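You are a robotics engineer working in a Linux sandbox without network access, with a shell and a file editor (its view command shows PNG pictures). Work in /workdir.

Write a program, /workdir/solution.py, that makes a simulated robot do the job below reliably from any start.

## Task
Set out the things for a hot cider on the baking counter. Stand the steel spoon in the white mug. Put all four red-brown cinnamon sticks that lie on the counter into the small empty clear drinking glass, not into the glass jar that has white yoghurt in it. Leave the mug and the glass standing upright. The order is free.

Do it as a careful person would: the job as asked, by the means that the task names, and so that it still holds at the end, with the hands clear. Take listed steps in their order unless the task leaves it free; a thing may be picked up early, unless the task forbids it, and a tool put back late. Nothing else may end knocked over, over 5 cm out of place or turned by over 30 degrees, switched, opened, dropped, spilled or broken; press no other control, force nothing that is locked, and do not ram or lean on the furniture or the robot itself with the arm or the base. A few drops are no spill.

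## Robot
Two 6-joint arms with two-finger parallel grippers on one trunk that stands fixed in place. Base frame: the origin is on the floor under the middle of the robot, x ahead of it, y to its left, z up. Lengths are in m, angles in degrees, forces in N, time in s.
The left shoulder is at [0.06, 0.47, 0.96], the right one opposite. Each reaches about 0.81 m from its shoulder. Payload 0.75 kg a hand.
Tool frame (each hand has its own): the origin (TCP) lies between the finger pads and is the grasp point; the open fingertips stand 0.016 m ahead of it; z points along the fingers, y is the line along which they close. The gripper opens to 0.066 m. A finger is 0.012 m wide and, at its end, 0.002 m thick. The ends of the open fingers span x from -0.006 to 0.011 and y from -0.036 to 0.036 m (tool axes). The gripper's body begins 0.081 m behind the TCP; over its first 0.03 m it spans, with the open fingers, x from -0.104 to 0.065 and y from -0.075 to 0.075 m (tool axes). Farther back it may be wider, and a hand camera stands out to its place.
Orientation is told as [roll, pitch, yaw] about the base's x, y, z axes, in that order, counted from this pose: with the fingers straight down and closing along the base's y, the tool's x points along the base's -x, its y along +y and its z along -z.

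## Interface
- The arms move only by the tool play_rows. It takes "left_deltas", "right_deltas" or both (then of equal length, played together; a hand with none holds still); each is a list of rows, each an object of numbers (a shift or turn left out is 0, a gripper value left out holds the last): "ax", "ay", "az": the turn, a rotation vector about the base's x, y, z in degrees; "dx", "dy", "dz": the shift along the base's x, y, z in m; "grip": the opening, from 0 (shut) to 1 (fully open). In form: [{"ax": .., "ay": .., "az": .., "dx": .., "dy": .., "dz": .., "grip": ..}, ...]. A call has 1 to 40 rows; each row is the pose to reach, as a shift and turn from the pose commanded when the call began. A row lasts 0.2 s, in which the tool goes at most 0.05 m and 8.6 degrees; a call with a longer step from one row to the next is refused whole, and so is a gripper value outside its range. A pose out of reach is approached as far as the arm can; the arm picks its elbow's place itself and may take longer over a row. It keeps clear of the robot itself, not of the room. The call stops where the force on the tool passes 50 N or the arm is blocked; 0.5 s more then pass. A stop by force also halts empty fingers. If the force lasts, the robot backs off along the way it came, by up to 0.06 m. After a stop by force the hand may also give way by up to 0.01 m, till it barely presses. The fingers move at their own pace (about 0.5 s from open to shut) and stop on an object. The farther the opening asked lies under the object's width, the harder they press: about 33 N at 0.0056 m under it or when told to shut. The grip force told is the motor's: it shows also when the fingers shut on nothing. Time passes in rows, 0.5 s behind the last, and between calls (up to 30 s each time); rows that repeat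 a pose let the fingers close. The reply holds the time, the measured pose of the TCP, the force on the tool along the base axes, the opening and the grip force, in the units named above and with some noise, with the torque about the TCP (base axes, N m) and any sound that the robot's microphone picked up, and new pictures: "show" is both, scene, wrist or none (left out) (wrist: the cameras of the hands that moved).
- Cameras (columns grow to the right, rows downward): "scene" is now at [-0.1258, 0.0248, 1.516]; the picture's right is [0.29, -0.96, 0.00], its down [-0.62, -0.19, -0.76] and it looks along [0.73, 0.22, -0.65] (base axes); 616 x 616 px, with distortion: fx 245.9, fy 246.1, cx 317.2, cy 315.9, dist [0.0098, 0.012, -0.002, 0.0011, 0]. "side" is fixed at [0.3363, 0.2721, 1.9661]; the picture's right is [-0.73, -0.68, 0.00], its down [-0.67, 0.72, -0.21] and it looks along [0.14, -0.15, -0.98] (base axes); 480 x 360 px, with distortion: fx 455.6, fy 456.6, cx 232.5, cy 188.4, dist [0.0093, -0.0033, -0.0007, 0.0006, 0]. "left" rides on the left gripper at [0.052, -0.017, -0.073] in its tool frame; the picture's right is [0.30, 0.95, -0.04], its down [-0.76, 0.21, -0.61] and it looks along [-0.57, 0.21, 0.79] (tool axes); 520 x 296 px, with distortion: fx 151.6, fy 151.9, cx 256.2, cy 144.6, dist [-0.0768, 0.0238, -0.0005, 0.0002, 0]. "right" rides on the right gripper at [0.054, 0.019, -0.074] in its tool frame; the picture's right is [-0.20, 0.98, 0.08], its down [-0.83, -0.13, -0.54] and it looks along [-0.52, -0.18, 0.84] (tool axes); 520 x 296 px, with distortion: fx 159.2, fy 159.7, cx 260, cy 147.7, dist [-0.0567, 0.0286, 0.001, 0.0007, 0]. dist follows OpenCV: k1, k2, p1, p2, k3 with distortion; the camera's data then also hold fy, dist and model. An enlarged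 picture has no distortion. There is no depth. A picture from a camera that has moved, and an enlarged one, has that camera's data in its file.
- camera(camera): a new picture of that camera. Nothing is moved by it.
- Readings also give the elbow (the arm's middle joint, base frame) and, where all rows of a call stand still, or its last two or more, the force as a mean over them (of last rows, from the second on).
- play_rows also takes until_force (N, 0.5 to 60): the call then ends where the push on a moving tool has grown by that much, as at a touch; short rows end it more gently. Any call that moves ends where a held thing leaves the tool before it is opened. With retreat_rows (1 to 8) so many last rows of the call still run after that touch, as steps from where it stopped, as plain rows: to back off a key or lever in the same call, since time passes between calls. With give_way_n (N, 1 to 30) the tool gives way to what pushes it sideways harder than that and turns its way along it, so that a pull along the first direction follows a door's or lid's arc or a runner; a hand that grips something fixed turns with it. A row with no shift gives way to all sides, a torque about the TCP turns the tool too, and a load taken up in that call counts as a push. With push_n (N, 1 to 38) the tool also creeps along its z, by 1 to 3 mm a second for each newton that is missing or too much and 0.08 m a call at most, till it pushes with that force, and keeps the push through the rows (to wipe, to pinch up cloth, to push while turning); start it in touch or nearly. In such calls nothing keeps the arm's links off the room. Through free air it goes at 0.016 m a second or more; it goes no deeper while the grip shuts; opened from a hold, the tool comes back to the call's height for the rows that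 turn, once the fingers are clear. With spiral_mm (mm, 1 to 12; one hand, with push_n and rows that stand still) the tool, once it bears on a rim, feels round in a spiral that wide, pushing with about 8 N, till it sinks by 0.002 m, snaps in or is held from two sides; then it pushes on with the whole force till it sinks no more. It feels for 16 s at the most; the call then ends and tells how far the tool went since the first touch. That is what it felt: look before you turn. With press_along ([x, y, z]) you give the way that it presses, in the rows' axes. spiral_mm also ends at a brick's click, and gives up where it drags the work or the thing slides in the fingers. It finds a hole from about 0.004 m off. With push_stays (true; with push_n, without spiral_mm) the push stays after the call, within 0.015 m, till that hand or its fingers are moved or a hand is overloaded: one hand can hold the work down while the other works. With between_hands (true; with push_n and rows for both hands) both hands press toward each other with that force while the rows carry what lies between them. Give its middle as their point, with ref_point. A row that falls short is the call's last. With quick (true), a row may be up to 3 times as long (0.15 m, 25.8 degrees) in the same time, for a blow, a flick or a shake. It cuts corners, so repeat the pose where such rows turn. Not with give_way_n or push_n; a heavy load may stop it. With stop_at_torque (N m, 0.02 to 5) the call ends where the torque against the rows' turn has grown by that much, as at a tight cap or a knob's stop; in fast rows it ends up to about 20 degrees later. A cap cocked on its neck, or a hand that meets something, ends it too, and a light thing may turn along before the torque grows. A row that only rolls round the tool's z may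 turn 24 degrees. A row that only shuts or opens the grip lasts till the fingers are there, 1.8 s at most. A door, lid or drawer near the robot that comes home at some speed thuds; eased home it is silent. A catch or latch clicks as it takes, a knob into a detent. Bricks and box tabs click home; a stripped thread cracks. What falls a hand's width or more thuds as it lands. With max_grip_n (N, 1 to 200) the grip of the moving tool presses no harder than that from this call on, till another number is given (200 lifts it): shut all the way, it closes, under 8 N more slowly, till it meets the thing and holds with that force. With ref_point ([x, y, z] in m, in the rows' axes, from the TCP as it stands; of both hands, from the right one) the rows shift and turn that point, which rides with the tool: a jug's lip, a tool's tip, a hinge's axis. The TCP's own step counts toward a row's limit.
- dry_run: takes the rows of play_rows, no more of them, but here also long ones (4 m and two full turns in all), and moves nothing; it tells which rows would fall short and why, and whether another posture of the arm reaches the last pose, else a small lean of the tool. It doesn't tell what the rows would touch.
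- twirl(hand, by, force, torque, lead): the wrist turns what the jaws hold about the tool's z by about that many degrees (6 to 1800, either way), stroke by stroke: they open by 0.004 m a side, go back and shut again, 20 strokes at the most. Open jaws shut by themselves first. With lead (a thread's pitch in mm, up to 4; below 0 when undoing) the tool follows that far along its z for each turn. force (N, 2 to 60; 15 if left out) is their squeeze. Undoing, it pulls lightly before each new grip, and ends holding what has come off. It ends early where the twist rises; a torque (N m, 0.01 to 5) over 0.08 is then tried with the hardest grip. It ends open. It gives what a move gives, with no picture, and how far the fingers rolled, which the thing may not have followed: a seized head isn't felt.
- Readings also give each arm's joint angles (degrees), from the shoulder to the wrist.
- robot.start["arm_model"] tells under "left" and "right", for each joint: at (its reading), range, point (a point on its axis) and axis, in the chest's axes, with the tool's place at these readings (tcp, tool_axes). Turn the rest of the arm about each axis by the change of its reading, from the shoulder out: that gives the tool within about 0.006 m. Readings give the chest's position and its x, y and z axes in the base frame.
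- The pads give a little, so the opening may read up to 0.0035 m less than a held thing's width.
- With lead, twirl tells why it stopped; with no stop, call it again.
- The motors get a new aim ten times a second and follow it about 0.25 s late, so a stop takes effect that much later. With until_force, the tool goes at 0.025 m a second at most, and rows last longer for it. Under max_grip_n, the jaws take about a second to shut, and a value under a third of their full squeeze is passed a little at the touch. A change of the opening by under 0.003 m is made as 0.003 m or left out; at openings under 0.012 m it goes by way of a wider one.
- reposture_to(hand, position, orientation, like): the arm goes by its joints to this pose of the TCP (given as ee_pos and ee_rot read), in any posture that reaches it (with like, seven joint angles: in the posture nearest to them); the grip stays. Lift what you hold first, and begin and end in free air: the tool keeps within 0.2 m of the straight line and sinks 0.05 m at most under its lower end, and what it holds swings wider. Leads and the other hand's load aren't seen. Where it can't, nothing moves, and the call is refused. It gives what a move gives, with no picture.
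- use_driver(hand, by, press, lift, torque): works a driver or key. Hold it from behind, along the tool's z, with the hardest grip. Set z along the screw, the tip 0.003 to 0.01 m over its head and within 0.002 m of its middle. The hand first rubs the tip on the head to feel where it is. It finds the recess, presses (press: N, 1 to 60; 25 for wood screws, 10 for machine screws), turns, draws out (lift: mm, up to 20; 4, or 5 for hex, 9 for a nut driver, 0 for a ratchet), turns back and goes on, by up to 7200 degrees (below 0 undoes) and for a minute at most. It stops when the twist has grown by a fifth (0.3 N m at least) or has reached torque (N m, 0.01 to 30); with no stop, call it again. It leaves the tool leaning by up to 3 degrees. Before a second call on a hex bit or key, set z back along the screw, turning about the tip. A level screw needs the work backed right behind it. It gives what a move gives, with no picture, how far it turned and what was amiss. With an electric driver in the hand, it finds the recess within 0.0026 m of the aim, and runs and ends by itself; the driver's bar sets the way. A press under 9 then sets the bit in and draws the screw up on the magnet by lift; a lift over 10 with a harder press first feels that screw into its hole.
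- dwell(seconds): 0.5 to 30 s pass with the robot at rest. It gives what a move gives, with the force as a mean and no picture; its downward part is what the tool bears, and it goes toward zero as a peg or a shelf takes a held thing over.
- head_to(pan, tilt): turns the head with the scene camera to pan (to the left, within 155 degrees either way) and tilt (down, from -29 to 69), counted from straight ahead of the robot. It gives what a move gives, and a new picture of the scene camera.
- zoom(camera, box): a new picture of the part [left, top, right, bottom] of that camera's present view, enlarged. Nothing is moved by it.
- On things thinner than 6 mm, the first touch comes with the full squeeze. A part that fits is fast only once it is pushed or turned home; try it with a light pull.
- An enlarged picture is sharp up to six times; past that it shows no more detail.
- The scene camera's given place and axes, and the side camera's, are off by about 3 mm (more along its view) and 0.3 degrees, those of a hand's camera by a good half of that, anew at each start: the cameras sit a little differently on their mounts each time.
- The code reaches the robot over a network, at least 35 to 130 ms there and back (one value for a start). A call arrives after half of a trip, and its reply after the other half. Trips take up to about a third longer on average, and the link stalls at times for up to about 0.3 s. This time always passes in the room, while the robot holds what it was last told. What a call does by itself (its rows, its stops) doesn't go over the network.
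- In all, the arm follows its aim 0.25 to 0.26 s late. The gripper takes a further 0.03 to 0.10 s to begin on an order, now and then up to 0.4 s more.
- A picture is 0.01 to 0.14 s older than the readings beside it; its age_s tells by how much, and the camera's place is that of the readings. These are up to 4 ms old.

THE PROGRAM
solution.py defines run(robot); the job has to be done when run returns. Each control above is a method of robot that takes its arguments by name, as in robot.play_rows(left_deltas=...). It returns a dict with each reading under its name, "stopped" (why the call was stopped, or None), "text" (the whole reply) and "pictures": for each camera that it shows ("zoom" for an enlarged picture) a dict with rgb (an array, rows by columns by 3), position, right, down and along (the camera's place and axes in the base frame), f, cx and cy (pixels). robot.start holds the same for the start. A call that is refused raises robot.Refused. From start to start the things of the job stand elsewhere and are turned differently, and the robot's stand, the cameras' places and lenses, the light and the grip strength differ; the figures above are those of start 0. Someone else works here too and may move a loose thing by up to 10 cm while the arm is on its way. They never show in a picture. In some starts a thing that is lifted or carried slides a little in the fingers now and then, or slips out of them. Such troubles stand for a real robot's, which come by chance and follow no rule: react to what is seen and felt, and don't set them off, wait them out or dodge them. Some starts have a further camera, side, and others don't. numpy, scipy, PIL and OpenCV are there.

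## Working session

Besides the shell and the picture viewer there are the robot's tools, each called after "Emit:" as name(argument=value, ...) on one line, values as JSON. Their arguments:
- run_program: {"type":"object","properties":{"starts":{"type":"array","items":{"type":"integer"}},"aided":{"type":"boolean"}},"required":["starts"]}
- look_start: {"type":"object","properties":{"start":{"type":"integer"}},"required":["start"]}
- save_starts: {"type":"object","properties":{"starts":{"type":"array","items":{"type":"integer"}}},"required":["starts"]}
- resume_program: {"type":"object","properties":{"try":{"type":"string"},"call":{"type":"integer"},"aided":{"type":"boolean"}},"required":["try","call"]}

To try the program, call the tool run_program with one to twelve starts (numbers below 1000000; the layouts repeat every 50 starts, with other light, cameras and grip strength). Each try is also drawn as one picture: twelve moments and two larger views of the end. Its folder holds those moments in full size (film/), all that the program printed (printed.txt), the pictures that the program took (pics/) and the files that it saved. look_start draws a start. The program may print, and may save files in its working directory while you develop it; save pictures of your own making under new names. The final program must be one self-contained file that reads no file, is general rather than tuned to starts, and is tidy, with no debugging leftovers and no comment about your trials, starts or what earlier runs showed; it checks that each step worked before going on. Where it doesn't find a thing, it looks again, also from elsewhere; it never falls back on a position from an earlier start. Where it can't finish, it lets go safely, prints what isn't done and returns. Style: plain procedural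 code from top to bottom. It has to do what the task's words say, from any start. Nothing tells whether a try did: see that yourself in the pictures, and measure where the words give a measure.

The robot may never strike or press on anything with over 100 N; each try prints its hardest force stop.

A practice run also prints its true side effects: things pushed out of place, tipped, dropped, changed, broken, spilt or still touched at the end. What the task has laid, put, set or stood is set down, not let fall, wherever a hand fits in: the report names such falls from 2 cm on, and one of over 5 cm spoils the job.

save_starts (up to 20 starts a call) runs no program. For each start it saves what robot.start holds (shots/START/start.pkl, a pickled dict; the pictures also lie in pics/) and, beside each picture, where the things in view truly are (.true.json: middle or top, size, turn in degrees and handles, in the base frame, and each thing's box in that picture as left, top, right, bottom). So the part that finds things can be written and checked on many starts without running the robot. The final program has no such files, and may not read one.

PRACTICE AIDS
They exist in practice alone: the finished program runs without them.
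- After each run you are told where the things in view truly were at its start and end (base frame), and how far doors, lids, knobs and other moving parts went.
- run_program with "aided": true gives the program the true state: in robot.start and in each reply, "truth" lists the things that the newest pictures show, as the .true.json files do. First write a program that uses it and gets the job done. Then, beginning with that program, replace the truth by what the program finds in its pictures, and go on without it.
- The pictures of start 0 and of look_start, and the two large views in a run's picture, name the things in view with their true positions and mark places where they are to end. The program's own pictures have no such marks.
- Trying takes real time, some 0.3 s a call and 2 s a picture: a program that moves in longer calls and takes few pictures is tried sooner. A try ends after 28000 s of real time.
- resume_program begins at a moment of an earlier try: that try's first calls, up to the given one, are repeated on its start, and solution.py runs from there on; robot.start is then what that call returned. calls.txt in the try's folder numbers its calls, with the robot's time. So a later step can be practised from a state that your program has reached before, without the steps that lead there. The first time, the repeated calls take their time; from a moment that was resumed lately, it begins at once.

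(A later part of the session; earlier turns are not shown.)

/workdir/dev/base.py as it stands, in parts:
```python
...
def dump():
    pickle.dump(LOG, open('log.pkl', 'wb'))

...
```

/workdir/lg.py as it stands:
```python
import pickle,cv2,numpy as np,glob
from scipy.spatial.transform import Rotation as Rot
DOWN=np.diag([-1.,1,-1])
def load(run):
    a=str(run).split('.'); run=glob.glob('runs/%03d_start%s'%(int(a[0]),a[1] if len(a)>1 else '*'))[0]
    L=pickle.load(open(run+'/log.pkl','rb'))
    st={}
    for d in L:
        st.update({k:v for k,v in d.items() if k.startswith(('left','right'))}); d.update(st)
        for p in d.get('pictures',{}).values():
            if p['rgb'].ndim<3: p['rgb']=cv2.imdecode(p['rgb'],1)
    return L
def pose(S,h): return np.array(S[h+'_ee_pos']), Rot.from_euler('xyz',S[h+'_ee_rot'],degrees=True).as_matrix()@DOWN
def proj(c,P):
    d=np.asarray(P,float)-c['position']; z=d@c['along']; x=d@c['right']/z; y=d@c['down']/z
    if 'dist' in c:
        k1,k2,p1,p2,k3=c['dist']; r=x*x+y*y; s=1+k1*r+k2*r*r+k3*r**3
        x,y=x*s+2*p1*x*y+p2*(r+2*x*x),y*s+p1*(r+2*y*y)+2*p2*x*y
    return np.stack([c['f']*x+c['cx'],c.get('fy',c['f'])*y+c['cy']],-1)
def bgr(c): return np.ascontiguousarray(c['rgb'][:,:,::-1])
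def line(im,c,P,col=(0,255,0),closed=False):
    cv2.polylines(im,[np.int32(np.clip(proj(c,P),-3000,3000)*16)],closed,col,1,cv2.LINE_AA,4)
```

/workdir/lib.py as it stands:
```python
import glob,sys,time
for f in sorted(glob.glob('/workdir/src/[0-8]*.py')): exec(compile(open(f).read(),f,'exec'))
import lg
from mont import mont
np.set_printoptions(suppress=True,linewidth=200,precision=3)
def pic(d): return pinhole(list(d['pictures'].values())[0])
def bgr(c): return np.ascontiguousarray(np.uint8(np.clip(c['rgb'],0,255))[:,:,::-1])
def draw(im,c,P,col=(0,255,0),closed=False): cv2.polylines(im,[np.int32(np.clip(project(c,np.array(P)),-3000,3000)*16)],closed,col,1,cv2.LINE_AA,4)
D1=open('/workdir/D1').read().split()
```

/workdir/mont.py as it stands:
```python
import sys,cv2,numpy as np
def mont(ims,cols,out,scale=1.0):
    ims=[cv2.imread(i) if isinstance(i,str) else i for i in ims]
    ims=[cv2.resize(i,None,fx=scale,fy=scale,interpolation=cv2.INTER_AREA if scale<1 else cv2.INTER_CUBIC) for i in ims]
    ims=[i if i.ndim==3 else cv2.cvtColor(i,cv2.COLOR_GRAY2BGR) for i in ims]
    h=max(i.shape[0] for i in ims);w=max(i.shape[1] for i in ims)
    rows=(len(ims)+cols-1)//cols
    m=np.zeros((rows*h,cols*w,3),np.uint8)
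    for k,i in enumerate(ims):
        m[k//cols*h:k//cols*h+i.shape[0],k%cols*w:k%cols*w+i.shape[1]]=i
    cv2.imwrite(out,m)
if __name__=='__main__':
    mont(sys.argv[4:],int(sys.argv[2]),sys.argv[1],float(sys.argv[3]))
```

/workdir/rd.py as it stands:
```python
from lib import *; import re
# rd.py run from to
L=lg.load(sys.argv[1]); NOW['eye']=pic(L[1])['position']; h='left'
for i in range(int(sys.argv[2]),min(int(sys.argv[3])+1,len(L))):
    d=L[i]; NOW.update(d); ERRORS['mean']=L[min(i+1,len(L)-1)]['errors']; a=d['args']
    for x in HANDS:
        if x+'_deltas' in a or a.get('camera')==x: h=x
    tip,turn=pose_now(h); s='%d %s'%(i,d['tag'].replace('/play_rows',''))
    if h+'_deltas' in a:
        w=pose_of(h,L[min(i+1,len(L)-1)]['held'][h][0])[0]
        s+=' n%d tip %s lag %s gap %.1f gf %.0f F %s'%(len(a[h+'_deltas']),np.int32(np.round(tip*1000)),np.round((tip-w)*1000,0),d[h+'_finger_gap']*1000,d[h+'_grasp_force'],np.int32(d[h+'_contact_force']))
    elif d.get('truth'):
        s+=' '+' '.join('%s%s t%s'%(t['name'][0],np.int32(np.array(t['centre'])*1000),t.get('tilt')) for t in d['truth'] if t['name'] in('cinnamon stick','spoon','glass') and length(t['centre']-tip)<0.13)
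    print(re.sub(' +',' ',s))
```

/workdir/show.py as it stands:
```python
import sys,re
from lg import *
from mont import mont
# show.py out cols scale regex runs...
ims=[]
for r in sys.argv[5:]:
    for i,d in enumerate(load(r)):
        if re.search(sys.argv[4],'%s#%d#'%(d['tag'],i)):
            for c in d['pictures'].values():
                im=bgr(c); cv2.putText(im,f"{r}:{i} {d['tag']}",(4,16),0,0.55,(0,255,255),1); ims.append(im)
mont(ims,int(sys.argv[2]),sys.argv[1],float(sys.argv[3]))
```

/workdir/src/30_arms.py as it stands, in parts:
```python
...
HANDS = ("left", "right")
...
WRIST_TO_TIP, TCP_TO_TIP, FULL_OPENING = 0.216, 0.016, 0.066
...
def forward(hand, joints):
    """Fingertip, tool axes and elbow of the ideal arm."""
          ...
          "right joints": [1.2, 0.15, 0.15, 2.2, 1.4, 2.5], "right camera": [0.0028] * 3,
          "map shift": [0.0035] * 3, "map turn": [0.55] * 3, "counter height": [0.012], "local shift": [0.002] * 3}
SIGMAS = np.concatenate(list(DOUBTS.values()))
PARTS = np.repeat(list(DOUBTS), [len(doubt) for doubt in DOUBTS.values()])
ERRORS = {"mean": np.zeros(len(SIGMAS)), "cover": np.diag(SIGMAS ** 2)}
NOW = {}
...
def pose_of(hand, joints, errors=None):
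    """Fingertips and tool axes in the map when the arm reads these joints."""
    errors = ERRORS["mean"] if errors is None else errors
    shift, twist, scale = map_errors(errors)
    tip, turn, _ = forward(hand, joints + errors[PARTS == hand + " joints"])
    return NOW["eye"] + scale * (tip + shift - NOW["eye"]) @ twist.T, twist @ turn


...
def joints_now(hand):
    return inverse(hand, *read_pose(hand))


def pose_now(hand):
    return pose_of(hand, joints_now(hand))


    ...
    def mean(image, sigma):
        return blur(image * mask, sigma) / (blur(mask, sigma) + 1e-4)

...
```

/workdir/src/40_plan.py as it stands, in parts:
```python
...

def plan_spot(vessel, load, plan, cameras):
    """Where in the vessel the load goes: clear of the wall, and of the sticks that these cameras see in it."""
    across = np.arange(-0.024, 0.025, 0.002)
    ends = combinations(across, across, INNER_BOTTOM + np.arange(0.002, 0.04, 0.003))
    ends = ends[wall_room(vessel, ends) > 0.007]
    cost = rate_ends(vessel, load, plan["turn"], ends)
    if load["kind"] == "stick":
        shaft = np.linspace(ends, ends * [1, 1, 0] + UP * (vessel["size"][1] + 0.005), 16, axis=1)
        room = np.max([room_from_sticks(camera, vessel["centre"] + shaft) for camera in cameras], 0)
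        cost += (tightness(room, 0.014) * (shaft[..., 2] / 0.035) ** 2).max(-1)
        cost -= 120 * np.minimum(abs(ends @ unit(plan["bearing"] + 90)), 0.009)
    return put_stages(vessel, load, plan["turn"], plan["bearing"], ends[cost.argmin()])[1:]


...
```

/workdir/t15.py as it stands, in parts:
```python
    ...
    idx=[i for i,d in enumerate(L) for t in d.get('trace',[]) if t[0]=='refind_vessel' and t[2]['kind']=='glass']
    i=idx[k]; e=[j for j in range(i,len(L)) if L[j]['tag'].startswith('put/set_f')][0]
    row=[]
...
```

```bash
cd /workdir; python3 rd.py 10.1 118 126; python3 rd.py 10.58 174 183;  python3 rd.py 10.17 168 175; python3 rd.py 10.19 14 21; cat > t22.py <<'E'
from lib import *
ims=[]
for a in sys.argv[1:]:
    r,j=a.split(':'); L=lg.load(r); NOW['eye']=pic(L[1])['position']
    i,t=[(i,t) for i,d in enumerate(L) for t in d.get('trace',[]) if t[0]=='plan_spot' and i>=int(j)-3][0]
    ves,load,plan,cams=t[1]; hover,tip=t[2]; P=[p+plan['turn']@load['end'] for p in(hover,tip)]
    e=[k for k in range(i,len(L)) if L[k]['tag'].startswith('put/set_f')][0]; s=[k for k in range(e,len(L)) if 'look_at' in L[k]['tag']][0]
    print(a,'bearing',plan['bearing'],'tilt',plan['tilt'],'end',((P[1]-ves['centre'])*1000).round())
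    row=[]
    for k in(i-1,i,e-1,e+2,s):
        c=pic(L[k]); im=bgr(c)
        if k==i-1: draw(im,c,P)
        if k==i: draw(im,cams[-1],P)
        if k in(i,e-1,e+2): w=im.shape[1]; im=im[:,w//5:-w//5]
        im=cv2.resize(im,(int(im.shape[1]*320/im.shape[0]),320),interpolation=cv2.INTER_AREA); cv2.putText(im,f"{r}:{k}",(4,16),0,0.5,(0,255,255),1); row.append(im)
    ims.append(np.hstack(row))
mont(ims,1,'v/a.png')
E
python3 t22.py 10.1:118 10.58:174
```

```text
118 put/zoomleft c[ 480 61 1065] t95
119 put/settle n6 tip [ 549 29 1077] lag [0. 0. 0.] gap 10.2 gf 12 F [-17 20 -9]
120 put/settle n1 tip [ 549 29 1070] lag [0. 0. 0.] gap 10.2 gf 13 F [ 20 -24 9]
121 put/settle n1 tip [ 547 29 1066] lag [0. 0. 0.] gap 10.2 gf 13 F [ 21 -24 8]
122 put/straight n12 tip [ 547 26 1000] lag [-1. -2. 0.] gap 10.5 gf 9 F [ 3 -4 6]
123 put/cameraleft c[556 21 993] t122 g[572 30 959] t4 c[587 38 959] t93 c[585 15 959] t90 c[590 26 959] t94
124 put/set_fingers n3 tip [ 547 26 1000] lag [-1. -3. 0.] gap 16.1 gf 0 F [-6 6 3]
125 put/straight n6 tip [ 511 35 1053] lag [0. 0. 0.] gap 16.4 gf 0 F [ 14 -18 3]
126 put/cameraleft c[562 24 956] t90 g[573 31 958] t0 c[586 43 956] t90 c[573 32 952] t127 c[593 28 956] t89
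174 put/zoomleft c[ 446 198 1055] t78 g[485 200 951] t0 c[488 213 953] t77 c[491 188 952] t90
175 put/settle n4 tip [ 499 224 1065] lag [0. 0. 0.] gap 10.5 gf 10 F [-14 10 -7]
176 put/settle n1 tip [ 503 222 1067] lag [0. 0. 0.] gap 10.5 gf 10 F [-15 12 -9]
177 put/settle n1 tip [ 499 220 1067] lag [0. 0. 0.] gap 10.5 gf 10 F [ 15 -12 7]
178 put/settle n1 tip [ 501 221 1058] lag [0. 0. 0.] gap 10.5 gf 11 F [ 13 -12 6]
179 put/straight n9 tip [ 504 222 1014] lag [ 4. -0. 14.] gap 11.0 gf 12 F [ 4 -5 17]
180 put/cameraleft c[ 500 218 1012] t84 g[479 205 951] t1 c[480 205 946] t49 c[476 189 953] t89 c[493 196 953] t81
181 put/set_fingers n3 tip [501 222 998] lag [ 1. 0. -2.] gap 16.8 gf 0 F [ 2 -2 6]
182 put/straight n6 tip [ 474 222 1060] lag [0. 0. 0.] gap 16.8 gf 0 F [ 0 0 -9]
183 put/cameraleft c[480 204 971] t64 g[478 204 951] t0 c[480 204 948] t52 c[476 188 952] t90 c[492 194 953] t80
168 put/zoomscene g[559 93 954] t0 c[572 78 964] t87 c[ 513 110 1059] t85
169 put/zoomleft g[559 93 954] t0 c[572 78 964] t87 c[ 513 110 1059] t85
170 put/settle n5 tip [ 576 86 1067] lag [0. 0. 0.] gap 8.9 gf 17 F [-17 12 -6]
171 put/settle n1 tip [ 577 85 1066] lag [0. 0. 0.] gap 8.9 gf 16 F [-21 18 -10]
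172 put/settle n1 tip [ 578 85 1053] lag [0. 0. 0.] gap 8.9 gf 17 F [ 24 -23 8]
173 put/straight n8 tip [ 580 87 1029] lag [ 2. 1. 33.] gap 8.9 gf 16 F [ 15 -14 14]
174 put/straight n5 tip [ 580 88 1067] lag [0. 0. 0.] gap 8.9 gf 17 F [-21 19 -10]
175 travel n40 tip [ 289 468 1239] lag [-290. 380. 172.] gap 8.9 gf 16 F [ 9 -2 13]
14 take/settle n1 tip [318 262 946] lag [0. 0. 0.] gap 28.1 gf 0 F [-5 10 -1]
15 take/cameraleft c[335 265 906] t0
16 take/settle n2 tip [319 264 923] lag [0. 0. 0.] gap 28.1 gf 0 F [ 0 -1 6]
17 take/touch_down n2 tip [318 262 901] lag [-0. -1. -0.] gap 28.1 gf 0 F [ 0 -2 6]
18 take/touch_down n1 tip [318 263 897] lag [-0. 0. -0.] gap 28.1 gf 0 F [ 0 -1 6]
19 take/touch_down n1 tip [318 262 892] lag [-1. -0. -1.] gap 28.1 gf 0 F [ 0 -1 7]
20 take/set_fingers n3 tip [318 262 892] lag [-1. -0. -1.] gap 28.1 gf 0 F [0 0 7]
21 take/straight n6 tip [317 260 966] lag [0. 0. 0.] gap 28.1 gf 0 F [ 1 -1 -10]
10.1:118 bearing -12 tilt 50 end [  4. -20.  38.]
10.58:174 bearing 0 tilt 30 end [-6. 20. 41.]
```

View /workdir/v/a.png

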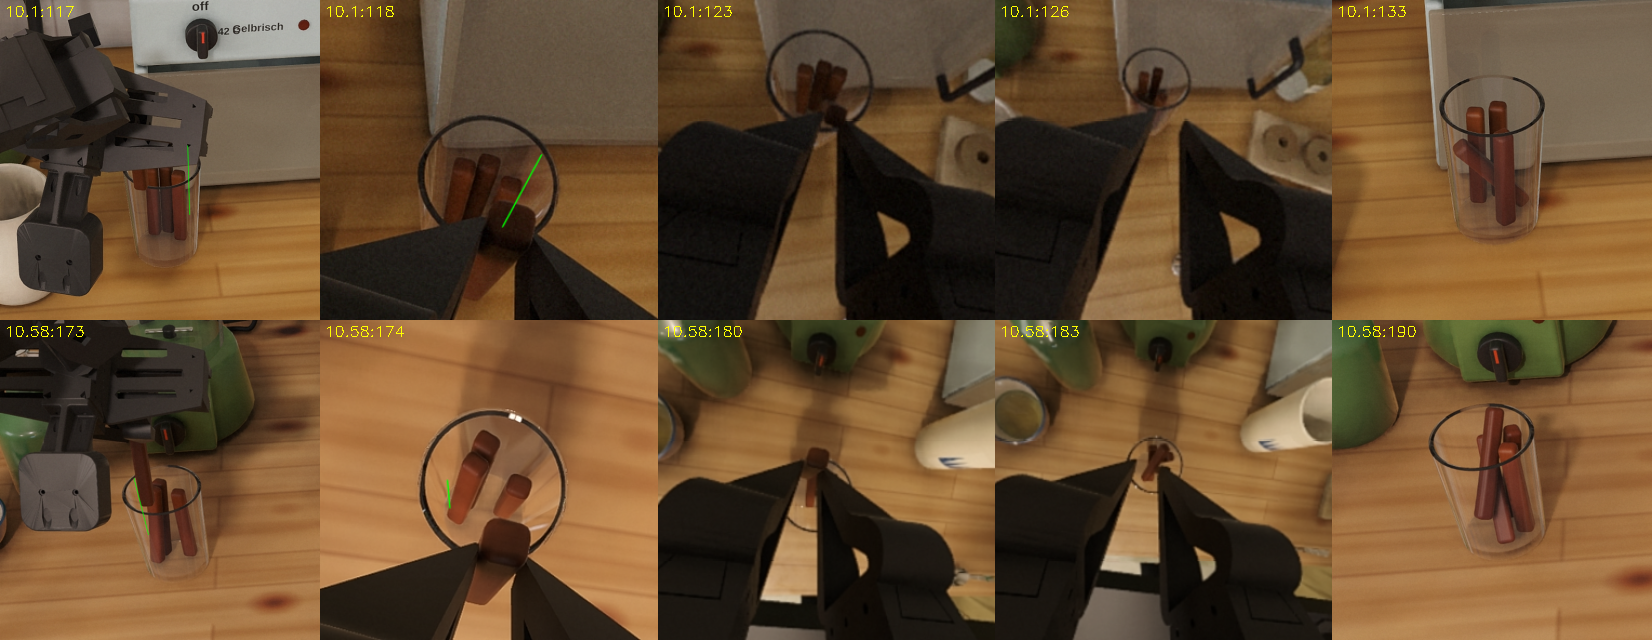

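```bash
cd /workdir; grep -E "learn|touch" runs/010_start19/trace.txt | head -12 | cut -c1-120; python3 rd.py 10.19 35 43; python3 - <<'E'
from lib import *
L=lg.load('10.19')
for i in (11,13,16,31,36,42,100,190): print(i,L[i]['errors'][:9]*([1]*6+[1000]*3),L[i]['errors'][18:]*([1000]*3+[1]*3+[1000]*4))
o=[]
for f in sorted(glob.glob('runs/00[8]_*')+glob.glob('runs/010_*')):
    t=[l.split()[-1] for l in open(f+'/trace.txt') if ' learn ' in l and ',' not in l]; print(f[5:],' '.join('%.0f'%float(x[1:-1]) for x in t))
E
```

```text
9 learn True (4.732,-1.878,7.183,-2.695,-2.153,0.6319)
10 learn True (-10.99,-4.697,3.49,1.168,-0.9569,6.18)
12 learn True (-6.523,-3.763,-6.354,-1.843,0.7486,-1.578)
15 learn True (1.434,1.52,-0.3865,-0.6506,0.3132,-1.039)
19 touch_down False
29 learn True (-3.623,0.0153,2.003,-0.0451,0.1126,0.1429)
30 learn True (-3.511,-2.159,0.0215,0.2342,-0.4101,0.1878)
32 learn True (3.733,0.6484,-0.1743,0.4182,0.3476,0.8408)
34 learn True (0.6142,2.392,0.734,0.1288,0.2033,0.5392)
37 learn True (-1.121)
37 touch_down True
43 learn True (-1.449,9.285,-1.002,0.1435,0.244,0.2074)
35 take/settle n2 tip [349 52 921] lag [0. 0. 0.] gap 32.0 gf 0 F [ 1 -3 5]
36 take/settle n1 tip [348 50 920] lag [0. 0. 0.] gap 32.0 gf 0 F [-6 23 0]
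37 take/touch_down n3 tip [348 49 907] lag [-0. -1. 6.] gap 32.2 gf 1 F [ 0 -9 11]
38 take/straight n1 tip [348 49 907] lag [-0. -1. 0.] gap 32.0 gf 0 F [-1 1 -7]
39 take/set_fingers n3 tip [349 49 909] lag [ 0. -1. 2.] gap 9.2 gf 11 F [ 4 -13 0]
40 take/straight n4 tip [348 49 966] lag [0. 0. 0.] gap 9.2 gf 10 F [ 0 0 -8]
41 put/travel n40 tip [ 486 95 1090] lag [138. 46. 124.] gap 9.2 gf 10 F [ 16 -19 9]
42 put/travel n4 tip [ 488 95 1077] lag [0. 0. 0.] gap 9.2 gf 10 F [ 15 -18 8]
43 put/cameraleft c[ 483 103 1053] t80
11 [ 1.052 -0.049 -0.039 -2.541 -1.362 -1.282  0.782  1.799 -1.292] [-5.079 -0.866  2.927 -0.083 -0.517 -0.245  3.385 -0.    -0.     0.   ]
13 [-0.007 -0.064 -0.023 -2.513 -2.298 -2.249  1.785  2.753 -1.06 ] [-5.508  0.878  4.629 -0.147 -0.041 -0.255  5.653  0.689  0.771 -0.488]
16 [-0.212 -0.083 -0.015 -2.469 -2.469 -2.378  1.7    3.266 -0.53 ] [-5.245  1.713  5.293 -0.141  0.03  -0.298  5.987  1.423  1.446 -0.308]
31 [-0.124 -0.098 -0.023 -2.464 -2.406 -2.387  2.26   3.344 -0.606] [-6.344  1.418  5.735 -0.135  0.02  -0.359  6.243 -0.    -0.     0.   ]
36 [ 0.406 -0.099 -0.042 -2.533 -2.419 -1.983  1.907  2.483 -0.802] [-6.204  0.963  5.395 -0.168  0.06  -0.314  5.464  0.417  0.478 -0.092]
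42 [ 0.398 -0.097 -0.04  -2.528 -2.413 -1.963  1.336  2.336 -1.37 ] [-6.505  0.946  5.124 -0.188  0.063 -0.291  5.873  0.     0.    -0.   ]
100 [ 0.31  -0.146 -0.052 -2.555 -2.37  -2.049  0.481 -1.452 -0.949] [-8.244  4.048  5.866 -0.118  0.125 -0.25   7.049  1.063  0.816  0.102]
190 [ 0.384 -0.169 -0.037 -2.634 -2.343 -2.038  0.337 -1.956 -0.909] [-10.182   3.865   5.956  -0.079   0.071  -0.296   8.101  -0.      0.     -0.   ]
008_start12 -2 -0 -0 -0 -2
008_start16 2 0 -0 0 -6
008_start2 -0 1 2 1 -0
008_start3 -2 -0 1 0 -2
008_start4 -1 -0 -0 0 3
008_start6 -0 -0 1 0 -0
008_start8 1 0 -0 0 0 1 -0 -0 -1
008_start9 -0 1 1 1 -2
010_start1 -4 -0 0 -0 -0 0 0
010_start10 -3 -0 1 2 -1 -0 1
010_start11 -3 -0 -0 -2 -3 0 0
010_start17 -2 -0 -1 -4 0 1 -1 0 1
010_start19 -1 0 9 0 -1
010_start58 -0 -0 0 -0 0 1 0 0 -0
010_start7 1 1 0 -4 -4 0 -1
```

```bash
cd /workdir; python3 rd.py 10.19 98 108; python3 show.py v/a.png 3 0.9 '#(4|5|12|15|97|99)#' 10.19
```

```text
98 take/settle n2 tip [319 264 947] lag [0. 0. 0.] gap 27.5 gf 0 F [0 0 7]
99 take/cameraleft c[335 265 906] t0
100 take/settle n2 tip [320 264 922] lag [0. 0. 0.] gap 27.5 gf 0 F [-1 -1 7]
101 take/touch_down n2 tip [318 263 900] lag [-1. -0. -1.] gap 27.5 gf 0 F [0 0 7]
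102 take/touch_down n1 tip [318 263 898] lag [-1. -1. 0.] gap 26.8 gf 0 F [-1 2 12]
103 take/touch_down n1 tip [318 263 898] lag [-0. -1. 4.] gap 26.5 gf 0 F [-9 4 18]
104 take/straight n1 tip [317 264 902] lag [-2. 0. -4.] gap 27.5 gf 0 F [ 0 0 -11]
105 take/set_fingers n3 tip [317 264 904] lag [-2. 0. -2.] gap 8.8 gf 16 F [ 0 0 -2]
106 take/straight n5 tip [316 263 962] lag [0. 0. 0.] gap 8.8 gf 16 F [ 2 -1 -10]
107 put/travel n40 tip [ 497 82 1092] lag [ 182. -181. 130.] gap 8.8 gf 16 F [ 16 -20 8]
108 put/travel n2 tip [ 482 95 1078] lag [0. 0. 0.] gap 8.8 gf 16 F [ 13 -18 6]
```

View /workdir/v/a.png

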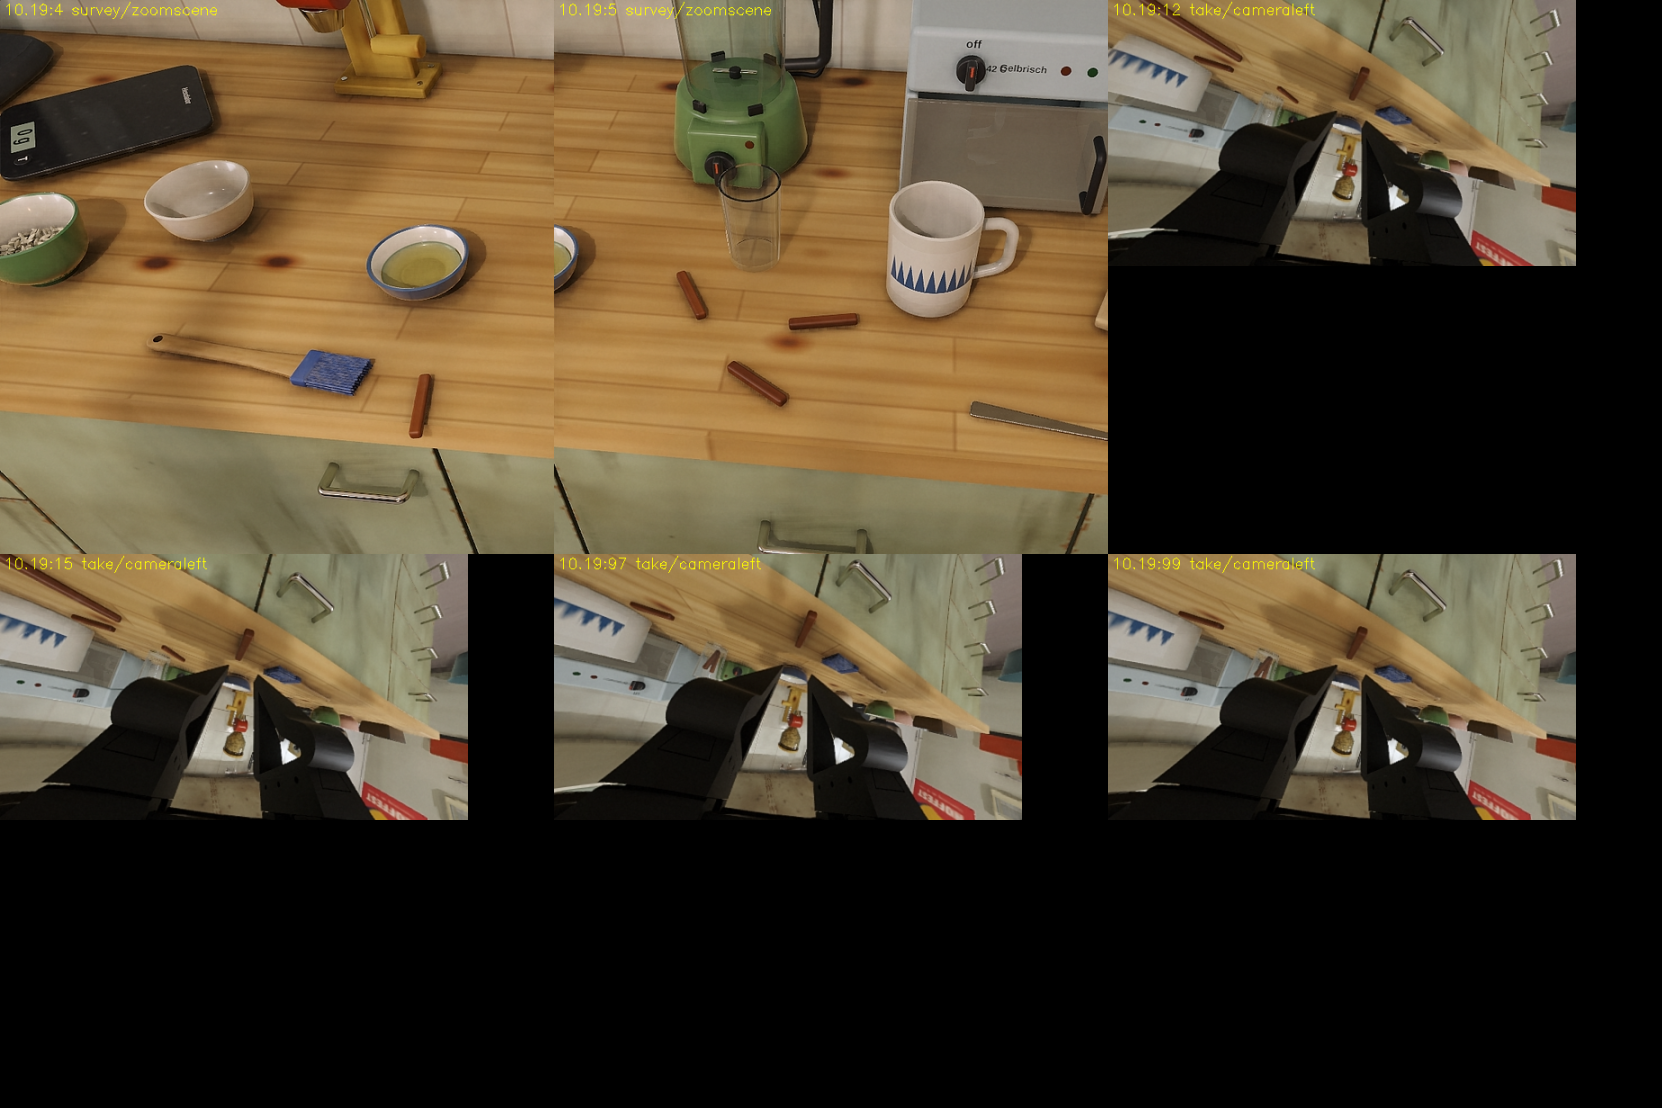

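```bash
cd /workdir; cat > t23.py <<'E'
from lib import *; import pickle,os
# collect measured hand poses in the map
def collect(r):
    L=lg.load(r); NOW['eye']=pic(L[1])['position']; M=[]
    for i,d in enumerate(L):
        NOW.update(d); a=d['args']
        for n,args,res,err in d.get('trace',[]):
            if n=='learn':
                h=a.get('camera') or ('left' if 'left_deltas' in a else 'right'); ERRORS.update(err); tip,turn=pose_now(h); s=args[1]
                if len(s)==6: M.append(dict(i=i,h=h,q=joints_now(h),tip=tip+turn@err['mean'][PARTS==h+' camera']+s[:3],turn=Rot.from_rotvec(s[3:]).as_matrix()@turn,noise=args[2],ways=d['held'][h][1],tag=d['tag'],s=s,ok=res))
                else: M.append(dict(i=i,h=h,q=joints_now(h),z=tip[2]+s[0],ways=L[i+1]['held'][h][1],tag=d['tag'],s=s,ok=res))
    return dict(eye=NOW['eye'],M=M)
if __name__=='__main__':
    D={}
    for f in sorted(glob.glob('runs/008_*')+glob.glob('runs/009_start1[34]')+glob.glob('runs/009_start5')+glob.glob('runs/010_*')):
        r=str(int(f[5:8]))+'.'+f.split('start')[1]; D[r]=collect(r)
        M=[m for m in D[r]['M'] if len(m['s'])==6]
        for tag in('take','put'):
            S=np.array([m['s'] for m in M if m['tag'].startswith(tag)])*([1000]*3+[57.3]*3); print(r if tag=='take' else '  ',tag,abs(S).max(0).round(1),end='')
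        print(' rejected',[m['i'] for m in D[r]['M'] if not m['ok']])
    pickle.dump(D,open('dev/poses.pkl','wb'))
E
python3 t23.py
```

```text
8.12 take [4.6 4.6 5.6 0.3 0.9 0.5]   put [3.  1.2 3.7 0.3 0.3 0.3] rejected []
8.16 take [7.  7.8 6.2 0.6 0.7 1.2]   put [2.2 3.  3.3 0.4 0.4 0.3] rejected []
8.2 take [6.4 9.4 3.1 0.7 0.6 0.5]   put [ 9.6  9.9 18.9  1.2  0.7  1.2] rejected [173]
8.3 take [6.4 6.9 4.9 1.1 0.6 0.3]   put [2.9 2.  2.9 0.4 0.6 0.3] rejected []
8.4 take [8.1 8.9 5.2 1.2 0.4 0.6]   put [5.9 4.7 6.5 0.8 0.5 0.7] rejected []
8.6 take [4.8 6.1 2.6 0.7 1.8 0.7]   put [2.5 6.1 1.6 0.9 1.2 1. ] rejected []
8.8 take [12.9  4.8  1.4  0.5  0.6  0.7]   put [12.1  3.5  4.   0.2  1.2  0.7] rejected []
8.9 take [3.2 6.3 3.3 0.5 0.5 0.5]   put [4.6 1.  3.7 0.4 0.5 0.3] rejected []
9.13 take [13.8  5.5  0.8  0.8  0.6  1.5]   put [2.  2.9 4.7 0.6 0.9 1.1] rejected []
9.14 take [8.3 7.5 2.8 1.  0.7 0.6]   put [0.6 5.3 3.2 0.7 0.2 0.6] rejected []
9.5 take [4.9 8.9 3.9 0.2 0.5 0.4]   put [4.3 5.2 1.3 0.3 0.2 0.4] rejected []
10.1 take [11.3 10.5  6.9  0.7  0.8  1.3]   put [3.4 5.8 4.4 0.4 0.3 0.2] rejected []
10.10 take [1.1 7.  5.5 0.6 0.3 0.4]   put [2.4 3.1 2.1 0.1 0.5 0.3] rejected []
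10.11 take [5.1 4.5 2.6 0.8 0.5 0.6]   put [1.7 0.5 2.6 0.1 0.5 0.2] rejected []
10.17 take [1.8 3.9 3.5 1.2 1.  0.6]   put [1.8 3.2 2.3 0.3 0.3 0.2] rejected []
10.19 take [6.5 5.5 6.4 1.8 0.7 1.6]   put [3.1 9.3 1.  0.2 0.2 0.2] rejected [103]
10.58 take [11.5  5.   1.4  0.6  0.5  0.3]   put [13.9  4.8  4.8  0.5  0.7  0.7] rejected []
10.7 take [7.4 9.6 2.5 1.  0.4 0.6]   put [0.6 4.1 4.4 0.3 0.1 0.8] rejected []
```

```bash
cd /workdir; cat > t24.py <<'E'
from lib import *; import pickle
from scipy.optimize import minimize
from scipy.linalg import block_diag, cho_factor, cho_solve
D=pickle.load(open('dev/poses.pkl','rb'))
def torque(h,q):
    tip, turn, elbow = forward(h, q + np.vstack([np.zeros(6), 0.01 * np.eye(6)]))
    e = 9.81 * (elbow + 1.2 * (tip - WRIST_TO_TIP * turn[..., 2]) + 0.064 * turn[..., 2]-0.004*turn[...,0])[:, 2]
    return (e[0] - e[1:]) / np.radians(0.01)
def res(m,e):
    tip,turn=pose_of(m['h'],m['q'],e)
    if 'z' in m: return np.array([m['z']-tip[2]])
    return np.r_[m['tip']-tip-turn@e[PARTS==m['h']+' camera'],Rot.from_matrix(m['turn']@turn.T).as_rotvec()]
P=[]
for r,d in D.items():
    NOW['eye']=d['eye']; M=[]; 
    for m in d['M']:
        if m['tag'].startswith('survey') and sum(x['h']==m['h'] and x['tag'].startswith('survey') for x in M)>=2: continue
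        if r=='8.2' and m['i']==173: continue
        M.append(m)
    e=np.zeros(len(SIGMAS))
    N=block_diag(*[np.atleast_2d(1e-6) if 'z' in m else m['noise'] for m in M])
    for _ in range(3):
        y=np.concatenate([res(m,e) for m in M]); J=np.array([(y-np.concatenate([res(m,e+s) for m in M]))/s.sum() for s in np.diag(SIGMAS)*0.01]).T
        y=y+J@e; e=SIGMAS**2*(J.T@np.linalg.solve(J*SIGMAS**2@J.T+3*N,y))
    F={}; rows=np.concatenate([[k]*len(m['s']) for k,m in enumerate(M)]); comp=np.concatenate([np.arange(6) if 'tip' in m else [6] for m in M])
    T=np.array([torque(m['h'],m['q']) for m in M])[rows]; W=np.array([m['ways'] for m in M])[rows]; Q=np.array([m['q'] for m in M])[rows]
    for j in range(6):
        c=np.stack([J[:,PARTS==h+' joints'][:,j] for h in HANDS],1); F['off%d'%j]=c; F['way%d'%j]=c*W[:,j:j+1]
        F['gain%d'%j]=c*np.radians(Q[:,j:j+1]-[0,0,100,0,70,0][j])
        if j: F['flex%d'%j]=c*T[:,j:j+1]/[0,5,3,.5,.5,.04][j]
        if j>2: F['back%d'%j]=c*np.tanh(T[:,j:j+1]/[0,0,0,.05,.05,.01][j])
    F['cam']=1e-3*np.hstack([J[:,PARTS==h+' camera'] for h in HANDS]); F['shift']=1e-3*J[:,PARTS=='map shift']; F['turn']=J[:,PARTS=='map turn']; F['height']=1e-3*J[:,PARTS=='counter height']
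    H=np.array([m['h']=='left' for m in M])[rows]; F['armshift']=np.hstack([F['shift']*H[:,None],F['shift']*~H[:,None]]); F['armturn']=np.hstack([F['turn']*H[:,None],F['turn']*~H[:,None]])
    visit=np.cumsum([0]+[a['tag'][:3]!=b['tag'][:3] or a['h']!=b['h'] for a,b in zip(M,M[1:])])[rows]
    F['local']=np.hstack([F['shift']*(visit==v)[:,None] for v in np.unique(visit)])
    for j in range(6): F['lj%d'%j]=np.stack([F['off%d'%j].sum(1)*(visit==v) for v in np.unique(visit)],1)
    K={k:f@f.T for k,f in F.items()}
    K['npos']=np.diag(comp<3)*1e-6; K['nrot']=np.diag((comp>2)&(comp<6))*np.radians(1)**2; K['ntouch']=np.diag(comp==6)*1e-6
    K['nfit']=(N-1.69*K['npos']-np.degrees(0.007)**2*K['nrot']-K['ntouch'])/4
    P.append((r,y,np.array(list(K.values())),F)); names=list(K)
def nll(x):
    f=0; g=0
    for r,y,K,_ in P:
        C=np.tensordot(np.exp(2*x),K,1); Ci=np.linalg.inv(C); a=Ci@y
        f+=0.5*(y@a+np.linalg.slogdet(C)[1]); g=g+np.exp(2*x)*np.tensordot(K,Ci-np.outer(a,a),2)
    return f,g
for keep in (('off','cam','shift','turn','height','local','n'),('',)):
    b=[(-7,4) if n.startswith(keep) else (-12,-12) for n in names]
    o=minimize(nll,np.array([min(-0.5,x[1]) for x in b]),jac=True,bounds=b); print(round(o.fun),' '.join('%s %.2f'%(n,v) for n,v in zip(names,np.exp(o.x)) if v>0.02))
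for n in names:
    if n[:3] in('way','fle','bac','gai') and np.exp(o.x[names.index(n)])>0.05:
        v=np.concatenate([np.exp(2*o.x[names.index(n)])*F[n].T@np.linalg.solve(np.tensordot(np.exp(2*o.x),K,1),y) for r,y,K,F in P]); print(n,'mean %.2f sd %.2f'%(v.mean(),v.std()))
E
time python3 t24.py
```

```text
-15121 off0 1.08 off1 0.30 off2 0.42 off3 2.58 off4 1.63 off5 2.91 cam 2.44 shift 5.56 turn 0.39 height 8.12 local 0.58 npos 0.25 nrot 0.03 ntouch 1.08 nfit 5.61
-15527 off0 0.72 gain0 0.15 off1 0.08 gain1 0.17 off2 0.29 gain2 0.12 flex2 0.06 off3 2.58 flex3 0.17 back3 0.05 off4 1.52 gain4 0.14 back4 0.12 off5 2.86 gain5 0.04 flex5 0.12 back5 0.41 cam 2.25 shift 2.15 height 7.37 armshift 5.35 armturn 0.24 local 0.50 lj0 0.04 lj2 0.04 lj3 0.10 lj4 0.19 npos 0.35 ntouch 1.00 nfit 2.78
gain0 mean 0.02 sd 0.10
gain1 mean 0.08 sd 0.09
gain2 mean -0.03 sd 0.06
flex2 mean 0.00 sd 0.01
flex3 mean -0.07 sd 0.10
back3 mean -0.01 sd 0.02
gain4 mean -0.04 sd 0.07
back4 mean -0.04 sd 0.06
flex5 mean -0.00 sd 0.01
back5 mean -0.02 sd 0.26
real	0m18.567s
user	0m33.921s
sys	0m0.140s
```

```bash
cd /workdir; sed -i '/^for keep in/,$d' t24.py; python3 - <<'E'
import re
s=open('t24.py').read()
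s=s.replace("    K={k:f@f.T","    for a in range(3): F['as%d'%a]=F['armshift'][:,a::3]; F['at%d'%a]=F['armturn'][:,a::3]; F['cm%d'%a]=F['cam'][:,a::3]\n    K={k:f@f.T")
open('t24.py','w').write(s)
E
cat > t25.py <<'E'
from t24 import *
B=('off','cm','height','n','as','at')
for keep in (B,B+('local',),B+('lj',),B+('local','lj'),B+('local','lj','shift','turn'),B+('local','lj','back'),B+('local','lj','gain')):
    b=[(-7,4) if n.startswith(keep) else (-12,-12) for n in names]
    o=minimize(nll,np.array([min(-0.5,x[1]) for x in b]),jac=True,bounds=b); print(round(o.fun),' '.join('%s %.2f'%(n,v) for n,v in zip(names,np.exp(o.x)) if v>0.02))
E
python3 t25.py
```

```text
-15243 off0 0.68 off1 0.26 off2 0.35 off3 2.58 off4 1.58 off5 2.90 height 7.40 as0 8.32 at0 0.19 cm0 2.01 as1 5.07 at1 0.31 cm1 1.49 as2 2.87 at2 0.39 cm2 2.95 npos 0.46 nrot 0.03 ntouch 1.12 nfit 5.23
-15321 off0 0.69 off1 0.28 off2 0.36 off3 2.58 off4 1.57 off5 2.90 height 7.21 local 0.50 as0 8.04 at0 0.18 cm0 1.98 as1 5.12 at1 0.30 cm1 1.46 as2 2.53 at2 0.38 cm2 2.91 npos 0.26 ntouch 0.99 nfit 5.21
-15468 off0 0.67 off1 0.22 off2 0.35 off3 2.58 off4 1.56 off5 2.87 height 7.57 lj0 0.08 lj2 0.04 lj3 0.12 lj4 0.19 lj5 0.05 as0 8.39 at0 0.17 cm0 1.85 as1 5.28 at1 0.31 cm1 1.51 as2 2.85 at2 0.34 cm2 3.12 npos 0.38 ntouch 1.03 nfit 3.21
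-15495 off0 0.64 off1 0.22 off2 0.34 off3 2.59 off4 1.56 off5 2.86 height 7.58 local 0.48 lj0 0.08 lj2 0.06 lj3 0.12 lj4 0.21 lj5 0.05 as0 8.37 at0 0.17 cm0 1.85 as1 5.26 at1 0.32 cm1 1.49 as2 2.84 at2 0.38 cm2 3.15 npos 0.36 ntouch 0.98 nfit 2.84
-15497 off0 0.60 off1 0.22 off2 0.35 off3 2.59 off4 1.56 off5 2.86 shift 2.09 turn 0.07 height 7.65 local 0.48 lj0 0.08 lj2 0.06 lj3 0.12 lj4 0.21 lj5 0.05 as0 8.27 at0 0.15 cm0 1.85 as1 4.59 at1 0.30 cm1 1.49 as2 2.08 at2 0.43 cm2 3.14 npos 0.36 ntouch 0.98 nfit 2.83
-15504 off0 0.65 off1 0.21 off2 0.34 off3 2.59 back3 0.08 off4 1.55 back4 0.09 off5 2.86 back5 0.19 height 7.52 local 0.49 lj0 0.07 lj2 0.05 lj3 0.11 lj4 0.20 lj5 0.04 as0 8.26 at0 0.17 cm0 1.86 as1 5.26 at1 0.31 cm1 1.48 as2 2.81 at2 0.37 cm2 3.17 npos 0.36 ntouch 0.99 nfit 2.87
-15539 off0 0.69 gain0 0.11 off1 0.15 gain1 0.16 off2 0.31 gain2 0.13 off3 2.59 gain3 0.15 off4 1.55 gain4 0.08 off5 2.87 gain5 0.03 height 7.37 local 0.48 lj0 0.06 lj2 0.04 lj3 0.09 lj4 0.21 as0 7.95 at0 0.17 cm0 1.88 as1 5.37 at1 0.28 cm1 1.44 as2 2.83 at2 0.32 cm2 3.10 npos 0.35 ntouch 0.97 nfit 2.87
```

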